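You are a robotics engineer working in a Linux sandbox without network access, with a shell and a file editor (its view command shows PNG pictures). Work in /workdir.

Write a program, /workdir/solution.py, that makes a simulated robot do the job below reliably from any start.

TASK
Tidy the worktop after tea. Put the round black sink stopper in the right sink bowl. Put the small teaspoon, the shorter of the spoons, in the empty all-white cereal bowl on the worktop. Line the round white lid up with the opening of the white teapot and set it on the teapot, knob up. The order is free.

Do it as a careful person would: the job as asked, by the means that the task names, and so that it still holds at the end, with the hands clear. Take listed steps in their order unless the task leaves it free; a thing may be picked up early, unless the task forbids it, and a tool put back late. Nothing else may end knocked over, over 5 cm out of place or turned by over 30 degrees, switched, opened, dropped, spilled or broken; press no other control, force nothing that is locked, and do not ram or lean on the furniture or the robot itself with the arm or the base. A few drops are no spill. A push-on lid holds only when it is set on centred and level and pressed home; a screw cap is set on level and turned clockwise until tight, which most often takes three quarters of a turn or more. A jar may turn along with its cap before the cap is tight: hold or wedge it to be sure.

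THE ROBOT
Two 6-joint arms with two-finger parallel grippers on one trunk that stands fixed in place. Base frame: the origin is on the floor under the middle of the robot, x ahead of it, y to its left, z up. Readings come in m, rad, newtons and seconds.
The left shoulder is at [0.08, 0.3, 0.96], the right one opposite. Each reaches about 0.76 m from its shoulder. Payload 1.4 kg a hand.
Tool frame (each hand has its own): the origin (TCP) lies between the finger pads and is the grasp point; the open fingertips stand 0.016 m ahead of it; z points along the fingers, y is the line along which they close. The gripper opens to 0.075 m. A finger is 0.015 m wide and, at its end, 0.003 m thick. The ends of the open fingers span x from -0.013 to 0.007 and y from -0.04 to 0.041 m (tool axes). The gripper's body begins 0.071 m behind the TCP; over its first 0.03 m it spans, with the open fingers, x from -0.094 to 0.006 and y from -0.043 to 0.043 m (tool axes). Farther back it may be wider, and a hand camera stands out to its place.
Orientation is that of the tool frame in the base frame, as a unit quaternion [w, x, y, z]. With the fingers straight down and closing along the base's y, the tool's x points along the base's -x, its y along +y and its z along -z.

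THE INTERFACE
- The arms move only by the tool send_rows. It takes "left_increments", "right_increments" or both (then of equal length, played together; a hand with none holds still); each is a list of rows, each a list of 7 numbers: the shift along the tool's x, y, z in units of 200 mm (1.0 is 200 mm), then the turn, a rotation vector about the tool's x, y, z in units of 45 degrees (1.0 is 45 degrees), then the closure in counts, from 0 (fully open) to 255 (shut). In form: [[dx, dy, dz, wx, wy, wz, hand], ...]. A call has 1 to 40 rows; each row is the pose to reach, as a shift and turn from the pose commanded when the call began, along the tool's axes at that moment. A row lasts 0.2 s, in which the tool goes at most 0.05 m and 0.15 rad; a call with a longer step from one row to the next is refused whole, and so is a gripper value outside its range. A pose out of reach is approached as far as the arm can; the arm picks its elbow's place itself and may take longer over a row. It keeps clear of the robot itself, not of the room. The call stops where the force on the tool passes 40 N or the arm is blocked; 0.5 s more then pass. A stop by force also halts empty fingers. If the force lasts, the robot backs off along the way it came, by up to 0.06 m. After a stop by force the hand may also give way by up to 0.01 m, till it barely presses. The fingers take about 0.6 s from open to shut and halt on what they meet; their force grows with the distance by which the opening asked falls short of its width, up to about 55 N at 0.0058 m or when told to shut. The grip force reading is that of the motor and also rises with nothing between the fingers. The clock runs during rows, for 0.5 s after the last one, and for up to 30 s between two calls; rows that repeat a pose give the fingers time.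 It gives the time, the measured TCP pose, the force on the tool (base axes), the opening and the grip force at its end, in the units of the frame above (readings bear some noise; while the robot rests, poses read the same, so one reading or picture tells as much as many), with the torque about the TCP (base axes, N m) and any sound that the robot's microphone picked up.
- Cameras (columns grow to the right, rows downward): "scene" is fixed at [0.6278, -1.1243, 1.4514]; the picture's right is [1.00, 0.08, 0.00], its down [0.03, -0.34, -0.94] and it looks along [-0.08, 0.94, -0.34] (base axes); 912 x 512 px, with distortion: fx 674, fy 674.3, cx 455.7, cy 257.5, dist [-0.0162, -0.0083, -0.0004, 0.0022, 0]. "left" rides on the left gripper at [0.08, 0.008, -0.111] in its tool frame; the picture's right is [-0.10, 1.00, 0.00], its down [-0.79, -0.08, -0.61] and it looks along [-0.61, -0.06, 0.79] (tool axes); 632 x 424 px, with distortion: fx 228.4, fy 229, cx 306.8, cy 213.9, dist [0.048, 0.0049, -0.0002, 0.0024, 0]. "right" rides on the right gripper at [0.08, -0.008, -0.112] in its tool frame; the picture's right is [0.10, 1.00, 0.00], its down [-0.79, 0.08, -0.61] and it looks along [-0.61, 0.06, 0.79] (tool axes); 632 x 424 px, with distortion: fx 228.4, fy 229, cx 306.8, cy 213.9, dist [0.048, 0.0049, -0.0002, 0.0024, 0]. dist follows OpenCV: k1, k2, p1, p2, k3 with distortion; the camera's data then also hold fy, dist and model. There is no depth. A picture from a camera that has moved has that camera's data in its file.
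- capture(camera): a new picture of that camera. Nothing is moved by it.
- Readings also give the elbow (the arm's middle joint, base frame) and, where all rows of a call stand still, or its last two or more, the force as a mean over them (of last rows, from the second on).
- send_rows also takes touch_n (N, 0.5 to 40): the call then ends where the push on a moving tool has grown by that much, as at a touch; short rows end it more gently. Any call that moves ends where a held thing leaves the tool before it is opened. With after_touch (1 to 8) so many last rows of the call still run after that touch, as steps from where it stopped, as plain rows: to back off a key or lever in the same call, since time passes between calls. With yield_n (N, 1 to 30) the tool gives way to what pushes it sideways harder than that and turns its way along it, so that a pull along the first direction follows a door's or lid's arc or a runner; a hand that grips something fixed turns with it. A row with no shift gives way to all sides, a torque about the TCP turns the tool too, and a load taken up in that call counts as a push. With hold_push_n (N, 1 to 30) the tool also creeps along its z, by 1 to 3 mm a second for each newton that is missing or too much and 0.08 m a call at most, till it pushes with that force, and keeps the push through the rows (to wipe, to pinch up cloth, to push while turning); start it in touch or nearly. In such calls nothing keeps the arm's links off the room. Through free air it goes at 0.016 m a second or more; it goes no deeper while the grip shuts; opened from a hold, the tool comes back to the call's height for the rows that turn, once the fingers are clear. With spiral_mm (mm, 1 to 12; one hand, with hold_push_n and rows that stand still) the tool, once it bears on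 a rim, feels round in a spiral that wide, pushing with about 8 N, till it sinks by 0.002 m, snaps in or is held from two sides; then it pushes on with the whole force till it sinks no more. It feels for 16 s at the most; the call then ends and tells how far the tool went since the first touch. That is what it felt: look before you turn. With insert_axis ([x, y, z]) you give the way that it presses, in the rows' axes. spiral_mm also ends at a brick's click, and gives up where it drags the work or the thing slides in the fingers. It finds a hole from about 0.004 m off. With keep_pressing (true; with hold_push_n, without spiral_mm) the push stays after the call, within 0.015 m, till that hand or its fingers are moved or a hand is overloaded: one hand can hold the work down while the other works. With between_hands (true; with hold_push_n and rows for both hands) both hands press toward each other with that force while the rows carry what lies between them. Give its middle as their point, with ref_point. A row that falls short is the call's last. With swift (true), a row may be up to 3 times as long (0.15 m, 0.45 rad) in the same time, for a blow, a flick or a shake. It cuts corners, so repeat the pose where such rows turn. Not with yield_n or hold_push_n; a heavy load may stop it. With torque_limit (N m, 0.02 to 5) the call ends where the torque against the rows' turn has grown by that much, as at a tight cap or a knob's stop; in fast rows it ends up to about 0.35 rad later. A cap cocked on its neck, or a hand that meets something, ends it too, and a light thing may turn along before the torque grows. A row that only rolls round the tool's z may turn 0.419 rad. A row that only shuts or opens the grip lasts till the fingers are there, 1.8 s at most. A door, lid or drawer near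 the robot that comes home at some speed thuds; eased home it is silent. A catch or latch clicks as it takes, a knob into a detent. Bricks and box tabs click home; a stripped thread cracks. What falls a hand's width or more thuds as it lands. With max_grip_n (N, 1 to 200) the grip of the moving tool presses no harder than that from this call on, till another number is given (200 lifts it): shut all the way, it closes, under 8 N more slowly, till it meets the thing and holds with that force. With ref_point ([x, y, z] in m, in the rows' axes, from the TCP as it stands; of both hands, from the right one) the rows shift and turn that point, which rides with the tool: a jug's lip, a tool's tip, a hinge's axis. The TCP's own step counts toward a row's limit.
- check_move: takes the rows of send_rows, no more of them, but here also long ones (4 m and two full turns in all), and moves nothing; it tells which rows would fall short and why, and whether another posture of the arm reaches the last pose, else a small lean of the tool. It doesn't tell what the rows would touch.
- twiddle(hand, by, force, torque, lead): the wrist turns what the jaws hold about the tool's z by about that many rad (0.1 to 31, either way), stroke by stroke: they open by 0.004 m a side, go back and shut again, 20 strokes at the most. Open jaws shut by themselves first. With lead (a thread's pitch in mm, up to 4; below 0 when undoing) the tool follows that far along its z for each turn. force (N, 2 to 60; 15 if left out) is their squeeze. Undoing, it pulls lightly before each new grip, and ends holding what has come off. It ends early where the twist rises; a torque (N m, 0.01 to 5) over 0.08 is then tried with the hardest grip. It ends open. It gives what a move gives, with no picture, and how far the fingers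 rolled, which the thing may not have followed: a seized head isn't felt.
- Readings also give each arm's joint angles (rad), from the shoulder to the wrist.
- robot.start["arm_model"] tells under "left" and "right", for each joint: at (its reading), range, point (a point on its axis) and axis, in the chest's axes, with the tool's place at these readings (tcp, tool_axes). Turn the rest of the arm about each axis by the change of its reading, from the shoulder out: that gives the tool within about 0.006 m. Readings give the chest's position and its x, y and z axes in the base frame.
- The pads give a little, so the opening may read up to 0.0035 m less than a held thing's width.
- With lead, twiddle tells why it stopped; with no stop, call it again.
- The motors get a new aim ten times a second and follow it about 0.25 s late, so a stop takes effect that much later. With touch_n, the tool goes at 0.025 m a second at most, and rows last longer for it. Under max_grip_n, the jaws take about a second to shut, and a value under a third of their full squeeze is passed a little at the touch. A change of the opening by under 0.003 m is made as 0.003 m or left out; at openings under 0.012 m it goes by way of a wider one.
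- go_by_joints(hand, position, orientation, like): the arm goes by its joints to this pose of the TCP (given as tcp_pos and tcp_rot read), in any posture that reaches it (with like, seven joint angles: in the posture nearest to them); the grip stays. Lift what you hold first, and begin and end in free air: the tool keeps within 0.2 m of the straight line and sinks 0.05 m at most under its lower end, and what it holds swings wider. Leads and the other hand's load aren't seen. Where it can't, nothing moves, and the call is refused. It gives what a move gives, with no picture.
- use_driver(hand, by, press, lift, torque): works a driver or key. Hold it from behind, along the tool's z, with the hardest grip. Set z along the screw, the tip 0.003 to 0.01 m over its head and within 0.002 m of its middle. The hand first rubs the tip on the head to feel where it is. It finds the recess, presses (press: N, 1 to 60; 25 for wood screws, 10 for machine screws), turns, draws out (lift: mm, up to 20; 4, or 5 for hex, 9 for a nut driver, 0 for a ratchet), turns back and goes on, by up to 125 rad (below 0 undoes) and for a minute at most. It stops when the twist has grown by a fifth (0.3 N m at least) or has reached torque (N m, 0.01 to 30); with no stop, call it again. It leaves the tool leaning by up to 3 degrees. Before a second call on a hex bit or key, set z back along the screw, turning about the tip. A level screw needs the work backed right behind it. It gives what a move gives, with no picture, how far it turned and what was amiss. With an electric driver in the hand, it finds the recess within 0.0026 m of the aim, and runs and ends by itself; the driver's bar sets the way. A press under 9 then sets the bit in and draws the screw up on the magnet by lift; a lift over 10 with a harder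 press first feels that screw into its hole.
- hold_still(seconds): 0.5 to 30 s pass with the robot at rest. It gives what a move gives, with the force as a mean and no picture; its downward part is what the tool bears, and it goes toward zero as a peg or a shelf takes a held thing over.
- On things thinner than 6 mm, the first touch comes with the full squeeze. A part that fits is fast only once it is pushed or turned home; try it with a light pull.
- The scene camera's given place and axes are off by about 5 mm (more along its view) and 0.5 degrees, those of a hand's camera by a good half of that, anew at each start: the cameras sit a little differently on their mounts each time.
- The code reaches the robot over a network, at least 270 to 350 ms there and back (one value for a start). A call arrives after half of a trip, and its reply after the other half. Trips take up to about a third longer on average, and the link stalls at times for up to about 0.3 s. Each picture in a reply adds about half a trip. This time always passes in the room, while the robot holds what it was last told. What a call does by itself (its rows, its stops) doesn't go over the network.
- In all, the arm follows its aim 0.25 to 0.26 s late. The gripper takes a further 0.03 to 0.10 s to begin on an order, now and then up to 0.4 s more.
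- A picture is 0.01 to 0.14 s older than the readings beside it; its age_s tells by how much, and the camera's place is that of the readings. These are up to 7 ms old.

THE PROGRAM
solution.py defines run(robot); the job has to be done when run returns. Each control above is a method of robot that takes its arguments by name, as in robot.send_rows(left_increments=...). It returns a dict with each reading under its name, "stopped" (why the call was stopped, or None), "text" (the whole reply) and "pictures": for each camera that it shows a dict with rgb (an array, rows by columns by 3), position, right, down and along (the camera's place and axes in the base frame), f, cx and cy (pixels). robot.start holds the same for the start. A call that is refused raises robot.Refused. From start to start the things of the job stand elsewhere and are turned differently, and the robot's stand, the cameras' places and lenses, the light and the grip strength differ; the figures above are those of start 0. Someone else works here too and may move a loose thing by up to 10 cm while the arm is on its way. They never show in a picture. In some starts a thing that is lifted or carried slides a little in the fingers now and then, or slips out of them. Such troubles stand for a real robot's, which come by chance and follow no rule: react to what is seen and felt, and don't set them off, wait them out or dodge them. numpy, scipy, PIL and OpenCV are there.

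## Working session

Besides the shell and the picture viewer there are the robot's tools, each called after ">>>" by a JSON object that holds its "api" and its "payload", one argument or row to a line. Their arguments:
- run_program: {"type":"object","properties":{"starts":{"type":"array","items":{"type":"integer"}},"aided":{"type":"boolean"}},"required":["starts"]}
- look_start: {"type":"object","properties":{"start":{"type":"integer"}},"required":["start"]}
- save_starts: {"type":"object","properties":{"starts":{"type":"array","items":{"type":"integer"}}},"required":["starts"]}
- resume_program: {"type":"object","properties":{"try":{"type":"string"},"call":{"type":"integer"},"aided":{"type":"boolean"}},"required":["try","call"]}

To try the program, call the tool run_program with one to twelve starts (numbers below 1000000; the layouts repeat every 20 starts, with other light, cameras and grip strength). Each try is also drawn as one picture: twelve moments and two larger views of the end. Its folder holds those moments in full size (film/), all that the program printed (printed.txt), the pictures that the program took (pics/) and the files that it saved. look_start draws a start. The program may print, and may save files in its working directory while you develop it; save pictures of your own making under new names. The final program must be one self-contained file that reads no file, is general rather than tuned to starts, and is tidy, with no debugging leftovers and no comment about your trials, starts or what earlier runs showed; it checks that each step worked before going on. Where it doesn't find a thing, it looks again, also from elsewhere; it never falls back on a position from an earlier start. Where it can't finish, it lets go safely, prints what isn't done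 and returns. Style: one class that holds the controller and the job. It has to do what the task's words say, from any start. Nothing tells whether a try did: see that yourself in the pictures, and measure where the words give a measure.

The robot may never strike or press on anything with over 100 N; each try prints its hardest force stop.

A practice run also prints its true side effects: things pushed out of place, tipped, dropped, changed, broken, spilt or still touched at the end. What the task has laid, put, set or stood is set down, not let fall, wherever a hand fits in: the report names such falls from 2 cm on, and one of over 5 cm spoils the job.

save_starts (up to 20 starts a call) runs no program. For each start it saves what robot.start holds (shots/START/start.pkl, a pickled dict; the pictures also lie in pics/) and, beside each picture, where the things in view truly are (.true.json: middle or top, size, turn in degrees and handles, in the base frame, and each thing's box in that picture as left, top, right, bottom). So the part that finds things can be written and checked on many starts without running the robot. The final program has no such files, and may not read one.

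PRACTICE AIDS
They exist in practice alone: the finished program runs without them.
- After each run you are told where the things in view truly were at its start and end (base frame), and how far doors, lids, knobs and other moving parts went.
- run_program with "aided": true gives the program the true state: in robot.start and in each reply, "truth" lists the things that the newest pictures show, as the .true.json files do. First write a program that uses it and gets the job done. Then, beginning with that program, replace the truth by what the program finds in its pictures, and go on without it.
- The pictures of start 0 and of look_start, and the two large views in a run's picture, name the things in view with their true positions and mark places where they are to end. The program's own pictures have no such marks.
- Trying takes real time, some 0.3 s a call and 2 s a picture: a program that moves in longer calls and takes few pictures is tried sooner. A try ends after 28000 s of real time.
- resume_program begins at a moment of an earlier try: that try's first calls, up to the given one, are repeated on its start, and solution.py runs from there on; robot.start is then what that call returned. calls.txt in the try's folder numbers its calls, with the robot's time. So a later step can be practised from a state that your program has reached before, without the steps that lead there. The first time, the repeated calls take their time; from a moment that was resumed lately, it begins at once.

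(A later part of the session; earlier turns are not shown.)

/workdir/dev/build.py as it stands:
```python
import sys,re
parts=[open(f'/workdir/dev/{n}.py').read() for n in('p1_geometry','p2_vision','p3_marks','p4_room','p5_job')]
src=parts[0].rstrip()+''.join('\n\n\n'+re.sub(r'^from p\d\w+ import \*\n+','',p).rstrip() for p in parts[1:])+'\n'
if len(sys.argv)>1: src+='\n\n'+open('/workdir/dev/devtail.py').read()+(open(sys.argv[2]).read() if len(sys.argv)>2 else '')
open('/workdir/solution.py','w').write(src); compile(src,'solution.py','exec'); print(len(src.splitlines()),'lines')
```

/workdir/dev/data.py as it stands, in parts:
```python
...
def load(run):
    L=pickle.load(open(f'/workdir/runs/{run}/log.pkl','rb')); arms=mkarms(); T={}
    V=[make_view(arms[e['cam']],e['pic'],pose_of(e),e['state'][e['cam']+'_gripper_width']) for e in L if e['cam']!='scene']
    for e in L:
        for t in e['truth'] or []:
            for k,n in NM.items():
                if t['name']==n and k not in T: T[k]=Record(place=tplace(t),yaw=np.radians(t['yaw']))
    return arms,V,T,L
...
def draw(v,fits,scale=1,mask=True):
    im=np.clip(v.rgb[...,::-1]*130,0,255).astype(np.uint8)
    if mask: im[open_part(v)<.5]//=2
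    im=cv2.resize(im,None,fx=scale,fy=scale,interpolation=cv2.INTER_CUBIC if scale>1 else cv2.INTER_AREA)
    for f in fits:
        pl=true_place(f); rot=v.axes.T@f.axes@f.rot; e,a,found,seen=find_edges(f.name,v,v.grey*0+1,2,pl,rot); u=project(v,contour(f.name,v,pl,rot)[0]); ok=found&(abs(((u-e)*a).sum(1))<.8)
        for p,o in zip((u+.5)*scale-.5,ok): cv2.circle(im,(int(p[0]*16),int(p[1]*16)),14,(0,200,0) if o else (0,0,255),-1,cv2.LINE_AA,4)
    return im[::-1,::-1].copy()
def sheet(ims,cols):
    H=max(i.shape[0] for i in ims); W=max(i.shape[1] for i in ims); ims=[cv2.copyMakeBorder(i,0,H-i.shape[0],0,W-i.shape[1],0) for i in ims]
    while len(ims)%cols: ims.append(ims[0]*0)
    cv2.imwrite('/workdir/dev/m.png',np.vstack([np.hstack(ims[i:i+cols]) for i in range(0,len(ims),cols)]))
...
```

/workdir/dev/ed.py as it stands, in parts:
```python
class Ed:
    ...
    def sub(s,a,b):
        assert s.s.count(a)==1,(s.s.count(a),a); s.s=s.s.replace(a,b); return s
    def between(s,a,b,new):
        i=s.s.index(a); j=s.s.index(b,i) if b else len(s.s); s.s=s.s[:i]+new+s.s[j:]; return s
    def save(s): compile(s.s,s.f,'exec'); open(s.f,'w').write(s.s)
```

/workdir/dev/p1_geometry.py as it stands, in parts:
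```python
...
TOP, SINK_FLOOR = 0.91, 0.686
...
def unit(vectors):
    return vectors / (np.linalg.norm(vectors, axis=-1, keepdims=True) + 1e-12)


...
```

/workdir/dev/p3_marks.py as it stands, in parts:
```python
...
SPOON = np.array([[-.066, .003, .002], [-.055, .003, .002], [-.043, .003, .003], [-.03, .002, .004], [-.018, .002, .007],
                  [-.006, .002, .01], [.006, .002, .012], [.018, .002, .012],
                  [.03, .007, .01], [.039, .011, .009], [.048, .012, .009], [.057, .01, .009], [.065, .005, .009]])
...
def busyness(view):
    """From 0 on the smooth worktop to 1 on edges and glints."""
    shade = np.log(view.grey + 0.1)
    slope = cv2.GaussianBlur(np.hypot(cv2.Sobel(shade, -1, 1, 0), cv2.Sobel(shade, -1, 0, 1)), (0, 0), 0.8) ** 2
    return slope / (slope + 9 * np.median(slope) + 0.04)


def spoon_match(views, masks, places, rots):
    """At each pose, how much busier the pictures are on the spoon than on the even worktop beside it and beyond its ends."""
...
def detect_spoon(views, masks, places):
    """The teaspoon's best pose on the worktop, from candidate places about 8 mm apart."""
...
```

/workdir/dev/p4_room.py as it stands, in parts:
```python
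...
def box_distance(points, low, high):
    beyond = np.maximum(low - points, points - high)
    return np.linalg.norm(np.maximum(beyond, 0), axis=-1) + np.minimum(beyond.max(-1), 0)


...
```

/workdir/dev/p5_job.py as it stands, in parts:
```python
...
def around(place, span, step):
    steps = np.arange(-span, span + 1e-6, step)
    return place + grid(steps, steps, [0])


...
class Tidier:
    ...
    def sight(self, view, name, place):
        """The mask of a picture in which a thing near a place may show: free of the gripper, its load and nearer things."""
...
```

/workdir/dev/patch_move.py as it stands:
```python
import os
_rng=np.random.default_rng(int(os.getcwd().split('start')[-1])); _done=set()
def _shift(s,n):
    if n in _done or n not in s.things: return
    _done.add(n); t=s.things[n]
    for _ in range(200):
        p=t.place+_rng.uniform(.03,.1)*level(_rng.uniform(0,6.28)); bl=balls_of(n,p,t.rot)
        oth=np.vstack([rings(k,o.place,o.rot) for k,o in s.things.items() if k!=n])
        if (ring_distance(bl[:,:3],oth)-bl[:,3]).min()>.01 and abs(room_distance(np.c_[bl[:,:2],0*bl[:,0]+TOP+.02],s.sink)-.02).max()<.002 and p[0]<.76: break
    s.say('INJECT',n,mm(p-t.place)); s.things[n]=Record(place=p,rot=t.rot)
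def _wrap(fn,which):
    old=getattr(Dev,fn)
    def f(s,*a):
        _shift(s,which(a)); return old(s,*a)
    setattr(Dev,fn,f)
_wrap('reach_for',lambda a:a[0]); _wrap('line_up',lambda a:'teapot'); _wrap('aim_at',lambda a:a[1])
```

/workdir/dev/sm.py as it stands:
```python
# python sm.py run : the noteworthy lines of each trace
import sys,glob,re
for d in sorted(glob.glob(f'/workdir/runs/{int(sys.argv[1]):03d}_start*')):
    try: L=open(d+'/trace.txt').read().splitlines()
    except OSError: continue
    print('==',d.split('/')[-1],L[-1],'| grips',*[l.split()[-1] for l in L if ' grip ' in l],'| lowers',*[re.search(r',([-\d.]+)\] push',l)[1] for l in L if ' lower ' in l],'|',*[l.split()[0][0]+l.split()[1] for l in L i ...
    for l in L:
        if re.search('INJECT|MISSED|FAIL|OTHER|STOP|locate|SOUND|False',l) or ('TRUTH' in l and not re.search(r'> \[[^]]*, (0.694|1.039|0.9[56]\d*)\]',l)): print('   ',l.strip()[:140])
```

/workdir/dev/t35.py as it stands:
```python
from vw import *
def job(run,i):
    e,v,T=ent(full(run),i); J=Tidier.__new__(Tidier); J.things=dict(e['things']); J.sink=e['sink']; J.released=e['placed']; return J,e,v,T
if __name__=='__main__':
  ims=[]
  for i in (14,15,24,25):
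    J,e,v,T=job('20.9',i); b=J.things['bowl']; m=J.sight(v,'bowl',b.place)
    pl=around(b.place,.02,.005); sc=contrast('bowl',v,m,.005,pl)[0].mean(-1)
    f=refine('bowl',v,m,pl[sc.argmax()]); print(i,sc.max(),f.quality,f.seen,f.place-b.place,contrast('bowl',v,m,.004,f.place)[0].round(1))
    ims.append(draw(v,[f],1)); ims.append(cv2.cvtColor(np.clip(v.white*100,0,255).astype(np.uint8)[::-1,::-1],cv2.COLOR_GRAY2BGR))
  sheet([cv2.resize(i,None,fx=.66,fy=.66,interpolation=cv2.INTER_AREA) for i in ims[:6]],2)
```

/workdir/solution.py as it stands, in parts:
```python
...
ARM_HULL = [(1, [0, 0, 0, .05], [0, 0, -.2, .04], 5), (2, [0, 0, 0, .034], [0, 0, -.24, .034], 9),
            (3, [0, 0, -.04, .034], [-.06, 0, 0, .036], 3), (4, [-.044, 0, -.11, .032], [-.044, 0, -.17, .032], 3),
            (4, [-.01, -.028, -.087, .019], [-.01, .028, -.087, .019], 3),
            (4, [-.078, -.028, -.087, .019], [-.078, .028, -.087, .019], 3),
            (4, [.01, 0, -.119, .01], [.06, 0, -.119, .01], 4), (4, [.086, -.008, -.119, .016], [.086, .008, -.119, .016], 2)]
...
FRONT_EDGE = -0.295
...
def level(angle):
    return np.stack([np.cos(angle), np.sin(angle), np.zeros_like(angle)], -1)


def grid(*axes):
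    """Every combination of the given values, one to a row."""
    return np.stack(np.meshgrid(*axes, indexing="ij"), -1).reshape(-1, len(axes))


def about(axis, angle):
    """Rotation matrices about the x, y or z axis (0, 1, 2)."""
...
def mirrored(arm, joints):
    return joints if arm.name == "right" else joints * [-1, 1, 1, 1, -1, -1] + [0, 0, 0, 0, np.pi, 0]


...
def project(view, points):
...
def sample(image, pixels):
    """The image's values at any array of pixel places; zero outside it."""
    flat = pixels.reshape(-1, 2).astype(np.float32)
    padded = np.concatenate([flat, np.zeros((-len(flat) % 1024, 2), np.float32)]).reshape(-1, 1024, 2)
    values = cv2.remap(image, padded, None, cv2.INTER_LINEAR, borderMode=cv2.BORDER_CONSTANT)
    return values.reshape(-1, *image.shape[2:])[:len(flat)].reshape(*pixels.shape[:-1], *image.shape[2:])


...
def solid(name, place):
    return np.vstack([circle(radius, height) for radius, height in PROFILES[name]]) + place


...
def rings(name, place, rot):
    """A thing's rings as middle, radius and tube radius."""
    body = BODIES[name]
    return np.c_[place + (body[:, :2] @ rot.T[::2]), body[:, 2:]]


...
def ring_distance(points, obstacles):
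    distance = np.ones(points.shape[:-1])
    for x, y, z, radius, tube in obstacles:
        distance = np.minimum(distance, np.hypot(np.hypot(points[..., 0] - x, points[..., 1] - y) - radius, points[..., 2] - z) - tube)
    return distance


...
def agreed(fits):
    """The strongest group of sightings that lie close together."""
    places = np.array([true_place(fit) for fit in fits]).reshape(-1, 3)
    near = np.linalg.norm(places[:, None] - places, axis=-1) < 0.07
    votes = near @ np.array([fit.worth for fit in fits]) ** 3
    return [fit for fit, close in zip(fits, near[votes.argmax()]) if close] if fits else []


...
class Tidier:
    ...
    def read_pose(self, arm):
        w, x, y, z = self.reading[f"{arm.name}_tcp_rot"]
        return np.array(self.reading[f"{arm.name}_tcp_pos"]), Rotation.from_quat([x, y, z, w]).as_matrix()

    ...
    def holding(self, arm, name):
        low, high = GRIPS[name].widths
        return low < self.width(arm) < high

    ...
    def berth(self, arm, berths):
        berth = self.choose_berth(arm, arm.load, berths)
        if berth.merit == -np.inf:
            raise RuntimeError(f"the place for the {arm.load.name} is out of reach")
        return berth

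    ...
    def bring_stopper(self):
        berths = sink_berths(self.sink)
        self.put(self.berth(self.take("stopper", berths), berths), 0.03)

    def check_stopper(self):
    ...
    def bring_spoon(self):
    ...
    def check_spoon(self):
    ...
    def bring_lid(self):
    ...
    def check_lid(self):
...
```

```bash
cd /workdir/dev; python sm.py 25 | grep -v INJECT | cut -c1-150; echo; tail -32 ../runs/025_start372/trace.txt | cut -c1-140
```

```text
== 025_start330 [197] end 437.7 cpu 28 pics 38 | grips 0.0021 0.0053 0.0185 | lowers 1.9 31.2 1.9 0.9 0.1 8.8 | dq0.94 rMISSED rq0.74 sq0.92
    [69] look #12 r spoon MISSED
    [71] look #13 r spoon MISSED
    [74] look #14 r spoon MISSED
    [100] locate spoon e[-9,-9,0] yaw-2
    [122] look #25 r bowl MISSED
    rim MISSED
== 025_start351 [162] end 338.2 cpu 25 pics 27 | grips 0.002 0.0052 0.0185 | lowers 4.2 24.3 0.6 0.7 0.5 9.2 | dq0.94 rMISSED rq0.77 sq0.94
    rim MISSED
== 025_start372 [244] end 531.9 cpu 44 pics 40 | grips 0.002 0.0052 0.0186 0.0184 0.0186 | lowers 1.7 29.3 1.2 0.4 0.6 -6.2 9.4 -0.8 9.2 | dq0.99 rMIS
    [52] locate spoon e[-15,-6,0] yaw-0
    [93] TRUTH teaspoon [0.365, -0.156, 0.917] -> [0.376, -0.094, 0.917] -120.0 18
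    [116] look #23 r bowl MISSED
    [162] STOP tidy/bring_lid/line_up/peep/travel/follow/play stopped in row 8 (left hand): the held thing left the tool; the commanded pose is 
    [163] FAIL Trouble: stopped in row 8 (left hand): the held thing left the tool; the commanded pose is now the measured one.
    [166] FAIL Trouble: the lid is not on the teapot yet.
    [169] TRUTH teapot lid [0.403, 0.096, 0.93] -> [0.471, 0.117, 0.93] 47.0 0
    [169] FAIL Trouble: the lid is out of reach.
    [203] TRUTH teapot lid [0.471, 0.117, 0.93] -> [0.386, 0.099, 0.93] 91.0 0
    rim MISSED
== 025_start393 [196] end 419.1 cpu 30 pics 38 | grips 0.002 0.002 0.0187 | lowers 4.9 25.7 0.8 4.6 -1.2 9.7 | dq0.86 rMISSED rq0.77 sq0.88
    [69] TRUTH teaspoon [0.457, -0.192, 0.917] -> [0.444, -0.288, 0.917] 7.0 13
    [69] look #12 r spoon MISSED
    [72] look #13 r spoon MISSED
    [75] look #14 r spoon MISSED
    [101] locate spoon e[12,5,0] yaw-2
    [108] look #25 r spoon MISSED
    rim MISSED
== 025_start414 [176] end 378.1 cpu 28 pics 29 | grips 0.0021 0.0022 0.0186 | lowers 3.0 31.2 1.8 0.9 -0.1 10.5 | dq0.93 rMISSED rq0.77 sq0.84
    [75] look #14 r spoon MISSED
    rim MISSED
    [148] look #22 l teapot MISSED
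    [154] look #24 l teapot MISSED
== 025_start435 [168] end 362.5 cpu 27 pics 30 | grips 0.0021 0.0053 0.0187 | lowers 2.4 27.2 0.8 0.9 -0.2 9.7 | dq0.97 rMISSED rq0.77 sq0.94
    [35] TRUTH sink stopper [0.425, 0.155, 0.918] -> [0.44, 0.069, 0.918] -173.0 0
    [117] look #20 r bowl MISSED
    rim MISSED

[143] INJECT lid [-29.1,-9.4,0.0]
[146] look #28 l lid e[-12,0,1] q0.78 d0.22
[148] look #29 l lid e[-11,1,1] q0.79 d0.21
[159] lower 9 [-0.0,-0.4,0.6] push [-1  1 -2] F [0 0 2]
[160] grip 0.0186
[161] INJECT teapot [7.8,38.9,0.0]
   [162] STOP tidy/bring_lid/line_up/peep/travel/follow/play stopped in row 8 (left hand): the held thing left the tool; the commanded pose 
[163] FAIL Trouble: stopped in row 8 (left hand): the held thing left the tool; the commanded pose is now the measured one.
[166] FAIL Trouble: the lid is not on the teapot yet.
   [169] TRUTH teapot lid [0.403, 0.096, 0.93] -> [0.471, 0.117, 0.93] 47.0 0
[169] look #30 l lid e[-10,-1,0] q0.68 d0.23
[169] FAIL Trouble: the lid is out of reach.
[172] look #31 l lid e[-12,-3,0] q0.84 d0.20
[174] look #32 l lid e[-11,-3,2] q0.85 d0.20
[187] lower 11 [-0.6,0.0,-6.2] push [0 1 0] F [4 1 1]
[188] grip 0.0184
[197] lower 6 [1.5,-1.5,9.4] push [ -7   5 -15] F [0 0 1]
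   [203] TRUTH teapot lid [0.471, 0.117, 0.93] -> [0.386, 0.099, 0.93] 91.0 0
[203] look #33 l lid e[-13,0,1] q0.84 d0.20
[215] lower 9 [-0.1,-0.2,-0.8] push [ 0  2 -3] F [-1 -1  3]
[216] grip 0.0186
[220] lid in hand #34 [-0.2,0.4,1.6] pitch-8 roll0
      rim MISSED
[223] look #35 l teapot e[-11,-2,2] yaw3 q0.74 d0.28
[225] look #36 l teapot e[-11,-3,2] yaw3 q0.72 d0.30
[228] lid in hand #37 [-0.4,0.2,0.1] pitch-8 roll0
      rim q0.78 [2.8,4.5,1.0] tilt0.7
[230] lid in hand #38 [0.1,0.4,-0.2] pitch-8 roll-0
[237] lower 7 [0.3,-0.3,9.2] push [  0   1 -14] F [-2  1  1]
   [242] TRUTH teapot lid [0.65, 0.044, 1.069] -> [0.653, 0.04, 1.039] 46.0 0
      seam q0.91 [2.0,0.6,-0.8] tilt1.1
[244] end 531.9 cpu 44 pics 40
```

```bash
cd /workdir/dev; cat > t47.py <<'E'
from t35 import *
ims=[]
for r,i in (('24.141',14),('24.225',12),('25.393',25),('25.414',14),('25.330',13),('25.330',14),('24.183',12),('24.183',13)):
    J,e,v,T=job(r,i); t=J.things['spoon']; m=J.sight(v,'spoon',None)
    tp=[x for x in e['truth'] if x['name']=='teaspoon']
    if not tp: print(r,i,'not in view'); ims.append(draw(v,[],.5)); continue
    tp=np.r_[tp[0]['centre'][:2],TOP]
    f=detect_spoon([v],[m],around(tp,.02,.005)); print(r,i,e['tag'][-30:],f.quality.round(2),((f.place-tp)*1e3).round(),'prior',((t.place-tp)*1e3).round(),'d',np.linalg.norm(v.pos-tp).round(2),'s',unit(v.pos-tp)[2].round(2))
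    ims.append(draw(v,[],.5))
sheet(ims,4)
E
python t47.py
```

```text
24.141 14 ke/reach_for/unmoved/look/look 0.64 [-6.  2.  0.] prior [-10.  -1.   0.] d 0.17 s 0.34
24.225 12 ke/reach_for/unmoved/look/look 0.24 [-10.   2.   0.] prior [-5.  3.  0.] d 0.15 s 0.22
25.393 25 ke/reach_for/unmoved/look/look 0.49 [1. 6. 0.] prior [1. 3. 0.] d 0.15 s 0.23
25.414 14 ke/reach_for/unmoved/look/look 0.41 [ 34. -29.   0.] prior [ 3. -4.  0.] d 0.15 s 0.22
25.330 13 /take/reach_for/find/look/look 0.24 [5. 9. 0.] prior [16. 78.  0.] d 0.18 s 0.91
25.330 14 /take/reach_for/find/look/look 0.18 [-8.  6.  0.] prior [16. 78.  0.] d 0.22 s 0.9
24.183 12 /take/reach_for/find/look/look 0.12 [14. 30.  0.] prior [ -5. 101.   0.] d 0.18 s 0.94
24.183 13 /take/reach_for/find/look/look 0.12 [-28.  23.   0.] prior [ -5. 101.   0.] d 0.23 s 0.88
```

```bash
cd /workdir/dev; cp p3_marks.py p3_old.txt; cp p5_job.py p5_v1.txt; cp p4_room.py p4_v1.txt; python - <<'E'
from ed import Ed
Ed('p4_room').sub('''def room_distance(points, sink):
    """How far points are from the worktop, the sink's walls and floor, and the fixtures."""
    points = points - sink * [1, 1, 0]
    height = points[..., 2]
    inside = 0.1 - box_distance(points[..., :2], [-.086, -.085], [.09, .073]) - 0.24 * np.maximum(TOP - height, 0)
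''','''def sink_distance(points, sink):
    """How far points lie outside the sink's rounded opening, seen from above."""
    return box_distance((points - sink)[..., :2], [-.086, -.085], [.09, .073]) - 0.1


def room_distance(points, sink):
    """How far points are from the worktop, the sink's sloping walls and its floor, and the fixtures."""
    height = points[..., 2]
    inside = -sink_distance(points, sink) - 0.24 * np.maximum(TOP - height, 0)
    points = points - sink * [1, 1, 0]
''').sub('''# Things as rings round upright axes''','''# Room to move, grasps, and berths: the poses in which things are set down

# Things as rings round upright axes''').save()
Ed('p5_job').sub('''        """The gap between the arm and everything else. With a thing to be handled, the fingertips may come close."""
''','''        """The gap between the arm and everything else. With a thing to be handled, the fingertips may come close.

        A load is kept over the worktop, and only the stopper may pass over the sink."""
''').sub('''            room[..., -1] = np.minimum(room[..., -1], centres[..., -1, 0] - self.sink[0] - FRONT_EDGE + 0.03)
        room[..., 14:] = np.minimum(room, box_distance(centres, [-1, -1, 0], [.13, 1, 1.02]))[..., 14:]
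''','''            footing = centres[..., -1, 0] - self.sink[0] - FRONT_EDGE
            if arm.load.name != "stopper":
                footing = np.minimum(footing, sink_distance(centres[..., -1, :], self.sink) - 0.02)
            room[..., -1] = np.minimum(room[..., -1], footing + 0.03)
        room[..., WRIST_BALL:] = np.minimum(room, box_distance(centres, *TRUNK))[..., WRIST_BALL:]
''').sub('''# How high a hand waits''','''# The controller and the job

# How high a hand waits''').save()
Ed('p1_geometry').sub('''# A finger's outline as its''','''# The box round the robot's trunk, which the balls from the wrist on keep clear of.
TRUNK, WRIST_BALL = np.array([[-1, -1, 0], [.13, 1, 1.02]]), ARM_HULL[0][-1] + ARM_HULL[1][-1]
# A finger's outline as its''').sub('''# The kitchen: heights, and places measured from the middle of the right sink bowl.
''','''# The kitchen: heights, and places measured from the middle of the right sink bowl. The fixtures are boxes round
# the other dishes, the drying rack, the back of the worktop and the tap.
''').save()
Ed('p2_vision').sub('''# The worktop's cut-out round''','''# Fitting outlines to pictures, and calibrating on them

# The worktop's cut-out round''').save()
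Ed('p3_marks').sub('''# The teaspoon from its handle's''','''# Finding the teaspoon, and how things are turned

# The teaspoon from its handle's''').between('def spoon_match(','def detect_spoon(','''def spoon_match(views, masks, places, rots):
    """At each pose, how much busier the pictures are on the spoon than on the even worktop beside it and beyond its ends."""
    def by_section(values):
        return values.reshape(len(places), len(SPOON), -1)

    inner = np.stack([SPOON * [1, side, 1] for side in (-1, 0, 1)], 1).reshape(-1, 3)
    outer = np.stack([(SPOON + [0, .012, 0]) * [1, side, 1] for side in (-1, 1)], 1).reshape(-1, 3)
    ends = np.array([[-.082, 0, .002], [-.09, 0, .002], [.082, 0, .009], [.09, 0, .009]])
    points = places[:, None] + np.vstack([inner, outer, ends]) @ rots.transpose(0, 2, 1)
    flanks = slice(len(inner), len(inner) + len(outer))
    total, weight = 0, 0.5
    for view, mask in zip(views, masks):
        busy, grey, seen = np.moveaxis(sample(np.dstack([busyness(view), view.grey, mask]), project(view, points)), -1, 0)
        sides = by_section(grey[:, flanks]) + 0.05
        busy[:, flanks] += 2 * np.clip(0.7 - sides / sides.max(-1, keepdims=True), 0, 0.5).reshape(len(places), -1)
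        seen = seen * (0.4 / np.linalg.norm(places - view.pos, axis=1, keepdims=True)) ** 3
        total, weight = total + busy * seen, weight + seen
    on, beside, beyond = np.split((total + 0.15) / weight, [flanks.start, flanks.stop], 1)
    ridge = by_section(on).mean(-1) - by_section(beside).mean(-1)
    handle, head = ridge[:, :NECK].mean(-1), ridge[:, NECK:].mean(-1)
    return (handle + head + np.minimum(handle, head)) / 3 - 0.2 * beyond.mean(-1)


''').sub('''YAWS = np''','''NECK = 8
YAWS = np''').sub("half width, height.\n","half width, height.\n# The head begins at the row NECK.\n").save()
E
cat ed.py; cat > t48.py <<'E'
from t35 import *
import p3_marks
ns=dict(vars(p3_marks)); exec(open('p3_old.txt').read(),ns)
J,e,v,T=job('24.141',13); t=J.things['spoon']; m=J.sight(v,'spoon',None); pl=around(t.place,.02,.005); r=about(2,np.random.rand(len(pl))*6)
print(abs(ns['spoon_match']([v],[m],pl,r)-p3_marks.spoon_match([v],[m],pl,r)).max())
import p4_room
ns=dict(vars(p4_room)); exec(open('p4_v1.txt').read(),ns); P=np.random.rand(5000,3)*[1,1,.6]+[0,-.4,.6]
print(abs(ns['room_distance'](P,J.sink)-p4_room.room_distance(P,J.sink)).max())
E
python t48.py; python build.py; python -m pyflakes ../solution.py 2>&1 | head; awk '{ if (length($0)>140) print FILENAME": "FNR": "length($0) }' ../solution.py
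```

```text
class Ed:
    def __init__(s,f): s.f=f'/workdir/dev/{f}.py'; s.s=open(s.f).read()
    def sub(s,a,b):
        assert s.s.count(a)==1,(s.s.count(a),a); s.s=s.s.replace(a,b); return s
    def between(s,a,b,new):
        i=s.s.index(a); j=s.s.index(b,i) if b else len(s.s); s.s=s.s[:i]+new+s.s[j:]; return s
    def save(s): compile(s.s,s.f,'exec'); open(s.f,'w').write(s.s)
1.1102230246251565e-16
0.0
1360 lines
python3.13: No module named pyflakes
../solution.py: 451: 142
../solution.py: 478: 142
../solution.py: 944: 142
../solution.py: 1318: 143
```

```bash
cd /workdir/dev; for n in 451 478 944 1318; do sed -n ${n}p ../solution.py; done; python - <<'E'
import ast,re,collections
src=open('/workdir/solution.py').read(); t=ast.parse(src)
defs=[n.name for n in ast.walk(t) if isinstance(n,ast.FunctionDef)]+[x.id for n in t.body if isinstance(n,ast.Assign) for tt in n.targets for x in ast.walk(tt) if isinstance(x,ast.Name)]
print('unused',[d for d in defs if len(re.findall(r'\b'+d+r'\b',src))<2])
for f in ast.walk(t):
    if isinstance(f,ast.FunctionDef):
        st={x.id for x in ast.walk(f) if isinstance(x,ast.Name) and isinstance(x.ctx,ast.Store)}|{a.arg for a in f.args.args}
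        ld={x.id for x in ast.walk(f) if isinstance(x,ast.Name) and isinstance(x.ctx,ast.Load)}
        u=st-ld-{'_','self'}
        if u: print(f.name,u)
print('no doc',[f.name for f in ast.walk(t) if isinstance(f,ast.FunctionDef) and not ast.get_docstring(f)])
E
```

```text
    busy = np.max([sample(cv2.dilate(busyness(view), np.ones((5, 5))) * mask, project(view, middles)) for view, mask in zip(views, masks)], 0)
            patch = grid(np.arange(-.019, .0191, .002), np.arange(-.002, .0021, .001), [.0155])[:, None] + np.outer([0, -1, 1], [0, .0022, 0])
                    np.linalg.norm((fit.place - others[0].place)[:2]) > (0.13 if key == "sink" else 0.06) for key, others in groups.items())])
                if seam and seam.quality > 0.68 and np.linalg.norm((seam.place - seat) * [1, 1, 3]) < 0.012 and seam.rot[2, 2] > np.cos(0.052):
unused ['__init__']
no doc ['unit', 'level', 'mirrored', 'tool_pose', 'project', 'both_fingers', 'circle', 'solid', 'brightness', 'box_distance', 'ring_distance', 'around', 'run', 'landmarks', 'misses', 'by_section', 'match', '__init__', 'read_pose', 'joints', 'pose', 'width', 'grip', 'park', 'picture', 'holding', 'berth', 'bring_stopper', 'check_stopper', 'bring_spoon', 'check_spoon', 'bring_lid', 'check_lid', 'run', 'shows', 'shows']
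```

```bash
cd /workdir/dev; python - <<'E'
from ed import Ed
Ed('p3_marks').sub('''    busy = np.max([sample(cv2.dilate(busyness(view), np.ones((5, 5))) * mask, project(view, middles)) for view, mask in zip(views, masks)], 0)
''','''    busy = np.max([sample(cv2.dilate(busyness(view), np.ones((5, 5))) * mask, project(view, middles))
                   for view, mask in zip(views, masks)], 0)
''').sub('''            patch = grid(np.arange(-.019, .0191, .002), np.arange(-.002, .0021, .001), [.0155])[:, None] + np.outer([0, -1, 1], [0, .0022, 0])
''','''            fin = grid(np.arange(-.019, .0191, .002), np.arange(-.002, .0021, .001), [.0155])
            patch = fin[:, None] + np.outer([0, -1, 1], [0, .0022, 0])
''').save()
Ed('p1_geometry').sub('''def level(angle):
''','''def level(angle):
    """The level unit vector with a heading."""
''').sub('''def mirrored(arm, joints):
''','''def mirrored(arm, joints):
    """Joint angles of the right arm, as they are for the given one."""
''').sub('''def project(view, points):
''','''def project(view, points):
    """The pixels at which points show in a view."""
''').save()
Ed('p2_vision').sub('''def solid(name, place):
''','''def solid(name, place):
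    """Points on the surface of a turned thing that stands at a place."""
''').save()
Ed('p4_room').sub('''def ring_distance(points, obstacles):
''','''def ring_distance(points, obstacles):
    """How far points are from the nearest of some rings."""
''').save()
Ed('p5_job').sub('''            groups = {}
            for name in ("sink", "teapot", "bowl", "lid", "stopper"):
                group = agreed([fit for fit in sightings if fit.key == name and all(
                    np.linalg.norm((fit.place - others[0].place)[:2]) > (0.13 if key == "sink" else 0.06) for key, others in groups.items())])
                if len(group) > 1:
                    groups[name] = sorted(group, key=lambda fit: -fit.worth)
            if len(groups) == 5:
''','''            groups = sort_out(sightings)
            if len(groups) == 5:
''').sub('''def first_sightings(view):
''','''def sort_out(sightings):
    """For each thing that shows more than once, the sightings that agree and that aren't in another thing's place."""
    def apart(fit, key):
        return np.linalg.norm((fit.place - groups[key][0].place)[:2]) > (0.13 if key == "sink" else 0.06)

    groups = {}
    for name in ("sink", "teapot", "bowl", "lid", "stopper"):
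        group = agreed([fit for fit in sightings if fit.key == name and all(apart(fit, key) for key in groups)])
        if len(group) > 1:
            groups[name] = sorted(group, key=lambda fit: -fit.worth)
    return groups


def first_sightings(view):
''').sub('''                if seam and seam.quality > 0.68 and np.linalg.norm((seam.place - seat) * [1, 1, 3]) < 0.012 and seam.rot[2, 2] > np.cos(0.052):
                    return
''','''                centred = seam and seam.quality > 0.68 and np.linalg.norm((seam.place - seat) * [1, 1, 3]) < 0.012
                if centred and seam.rot[2, 2] > np.cos(np.radians(3)):
                    return
''').sub('''def around(place, span, step):
''','''def around(place, span, step):
    """A level grid of places round one."""
''').sub('''    def read_pose(self, arm):
''','''    def read_pose(self, arm):
        """The tool's pose as the motors give it; joints and pose add the calibration."""
''').sub('''    def holding(self, arm, name):
''','''    def holding(self, arm, name):
        """Whether the shut fingers stand as far apart as they do on a thing."""
''').sub('''    def berth(self, arm, berths):
''','''    def berth(self, arm, berths):
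        """The best of the berths for the load in hand."""
''').sub('''    def bring_stopper(self):
''','''    def bring_stopper(self):
        """Take the stopper by its fin and set it on the sink's floor."""
''').sub('''    def check_stopper(self):
''','''    def check_stopper(self):
        """See that the stopper lies on the sink's floor."""
''').sub('''    def bring_spoon(self):
''','''    def bring_spoon(self):
        """Take the spoon by its neck and stand it in the bowl, head down."""
''').sub('''    def check_spoon(self):
''','''    def check_spoon(self):
        """See that the spoon's head lies on the bowl's floor."""
''').sub('''    def bring_lid(self):
''','''    def bring_lid(self):
        """Take the lid by its knob and lower it into the opening. It is let go only once it has sunk to its seat."""
''').sub('''    def check_lid(self):
''','''    def check_lid(self):
        """See that the lid sits centred and level on the teapot."""
''').save()
E
python build.py; awk '{ if (length($0)>140) print FILENAME": "FNR": "length($0) }' ../solution.py; cp ../solution.py ../solution_clean_v2.py; md5sum ../solution.py
```

```text
1386 lines
d0170f3592facd1f71af6904b491b84b  ../solution.py
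```

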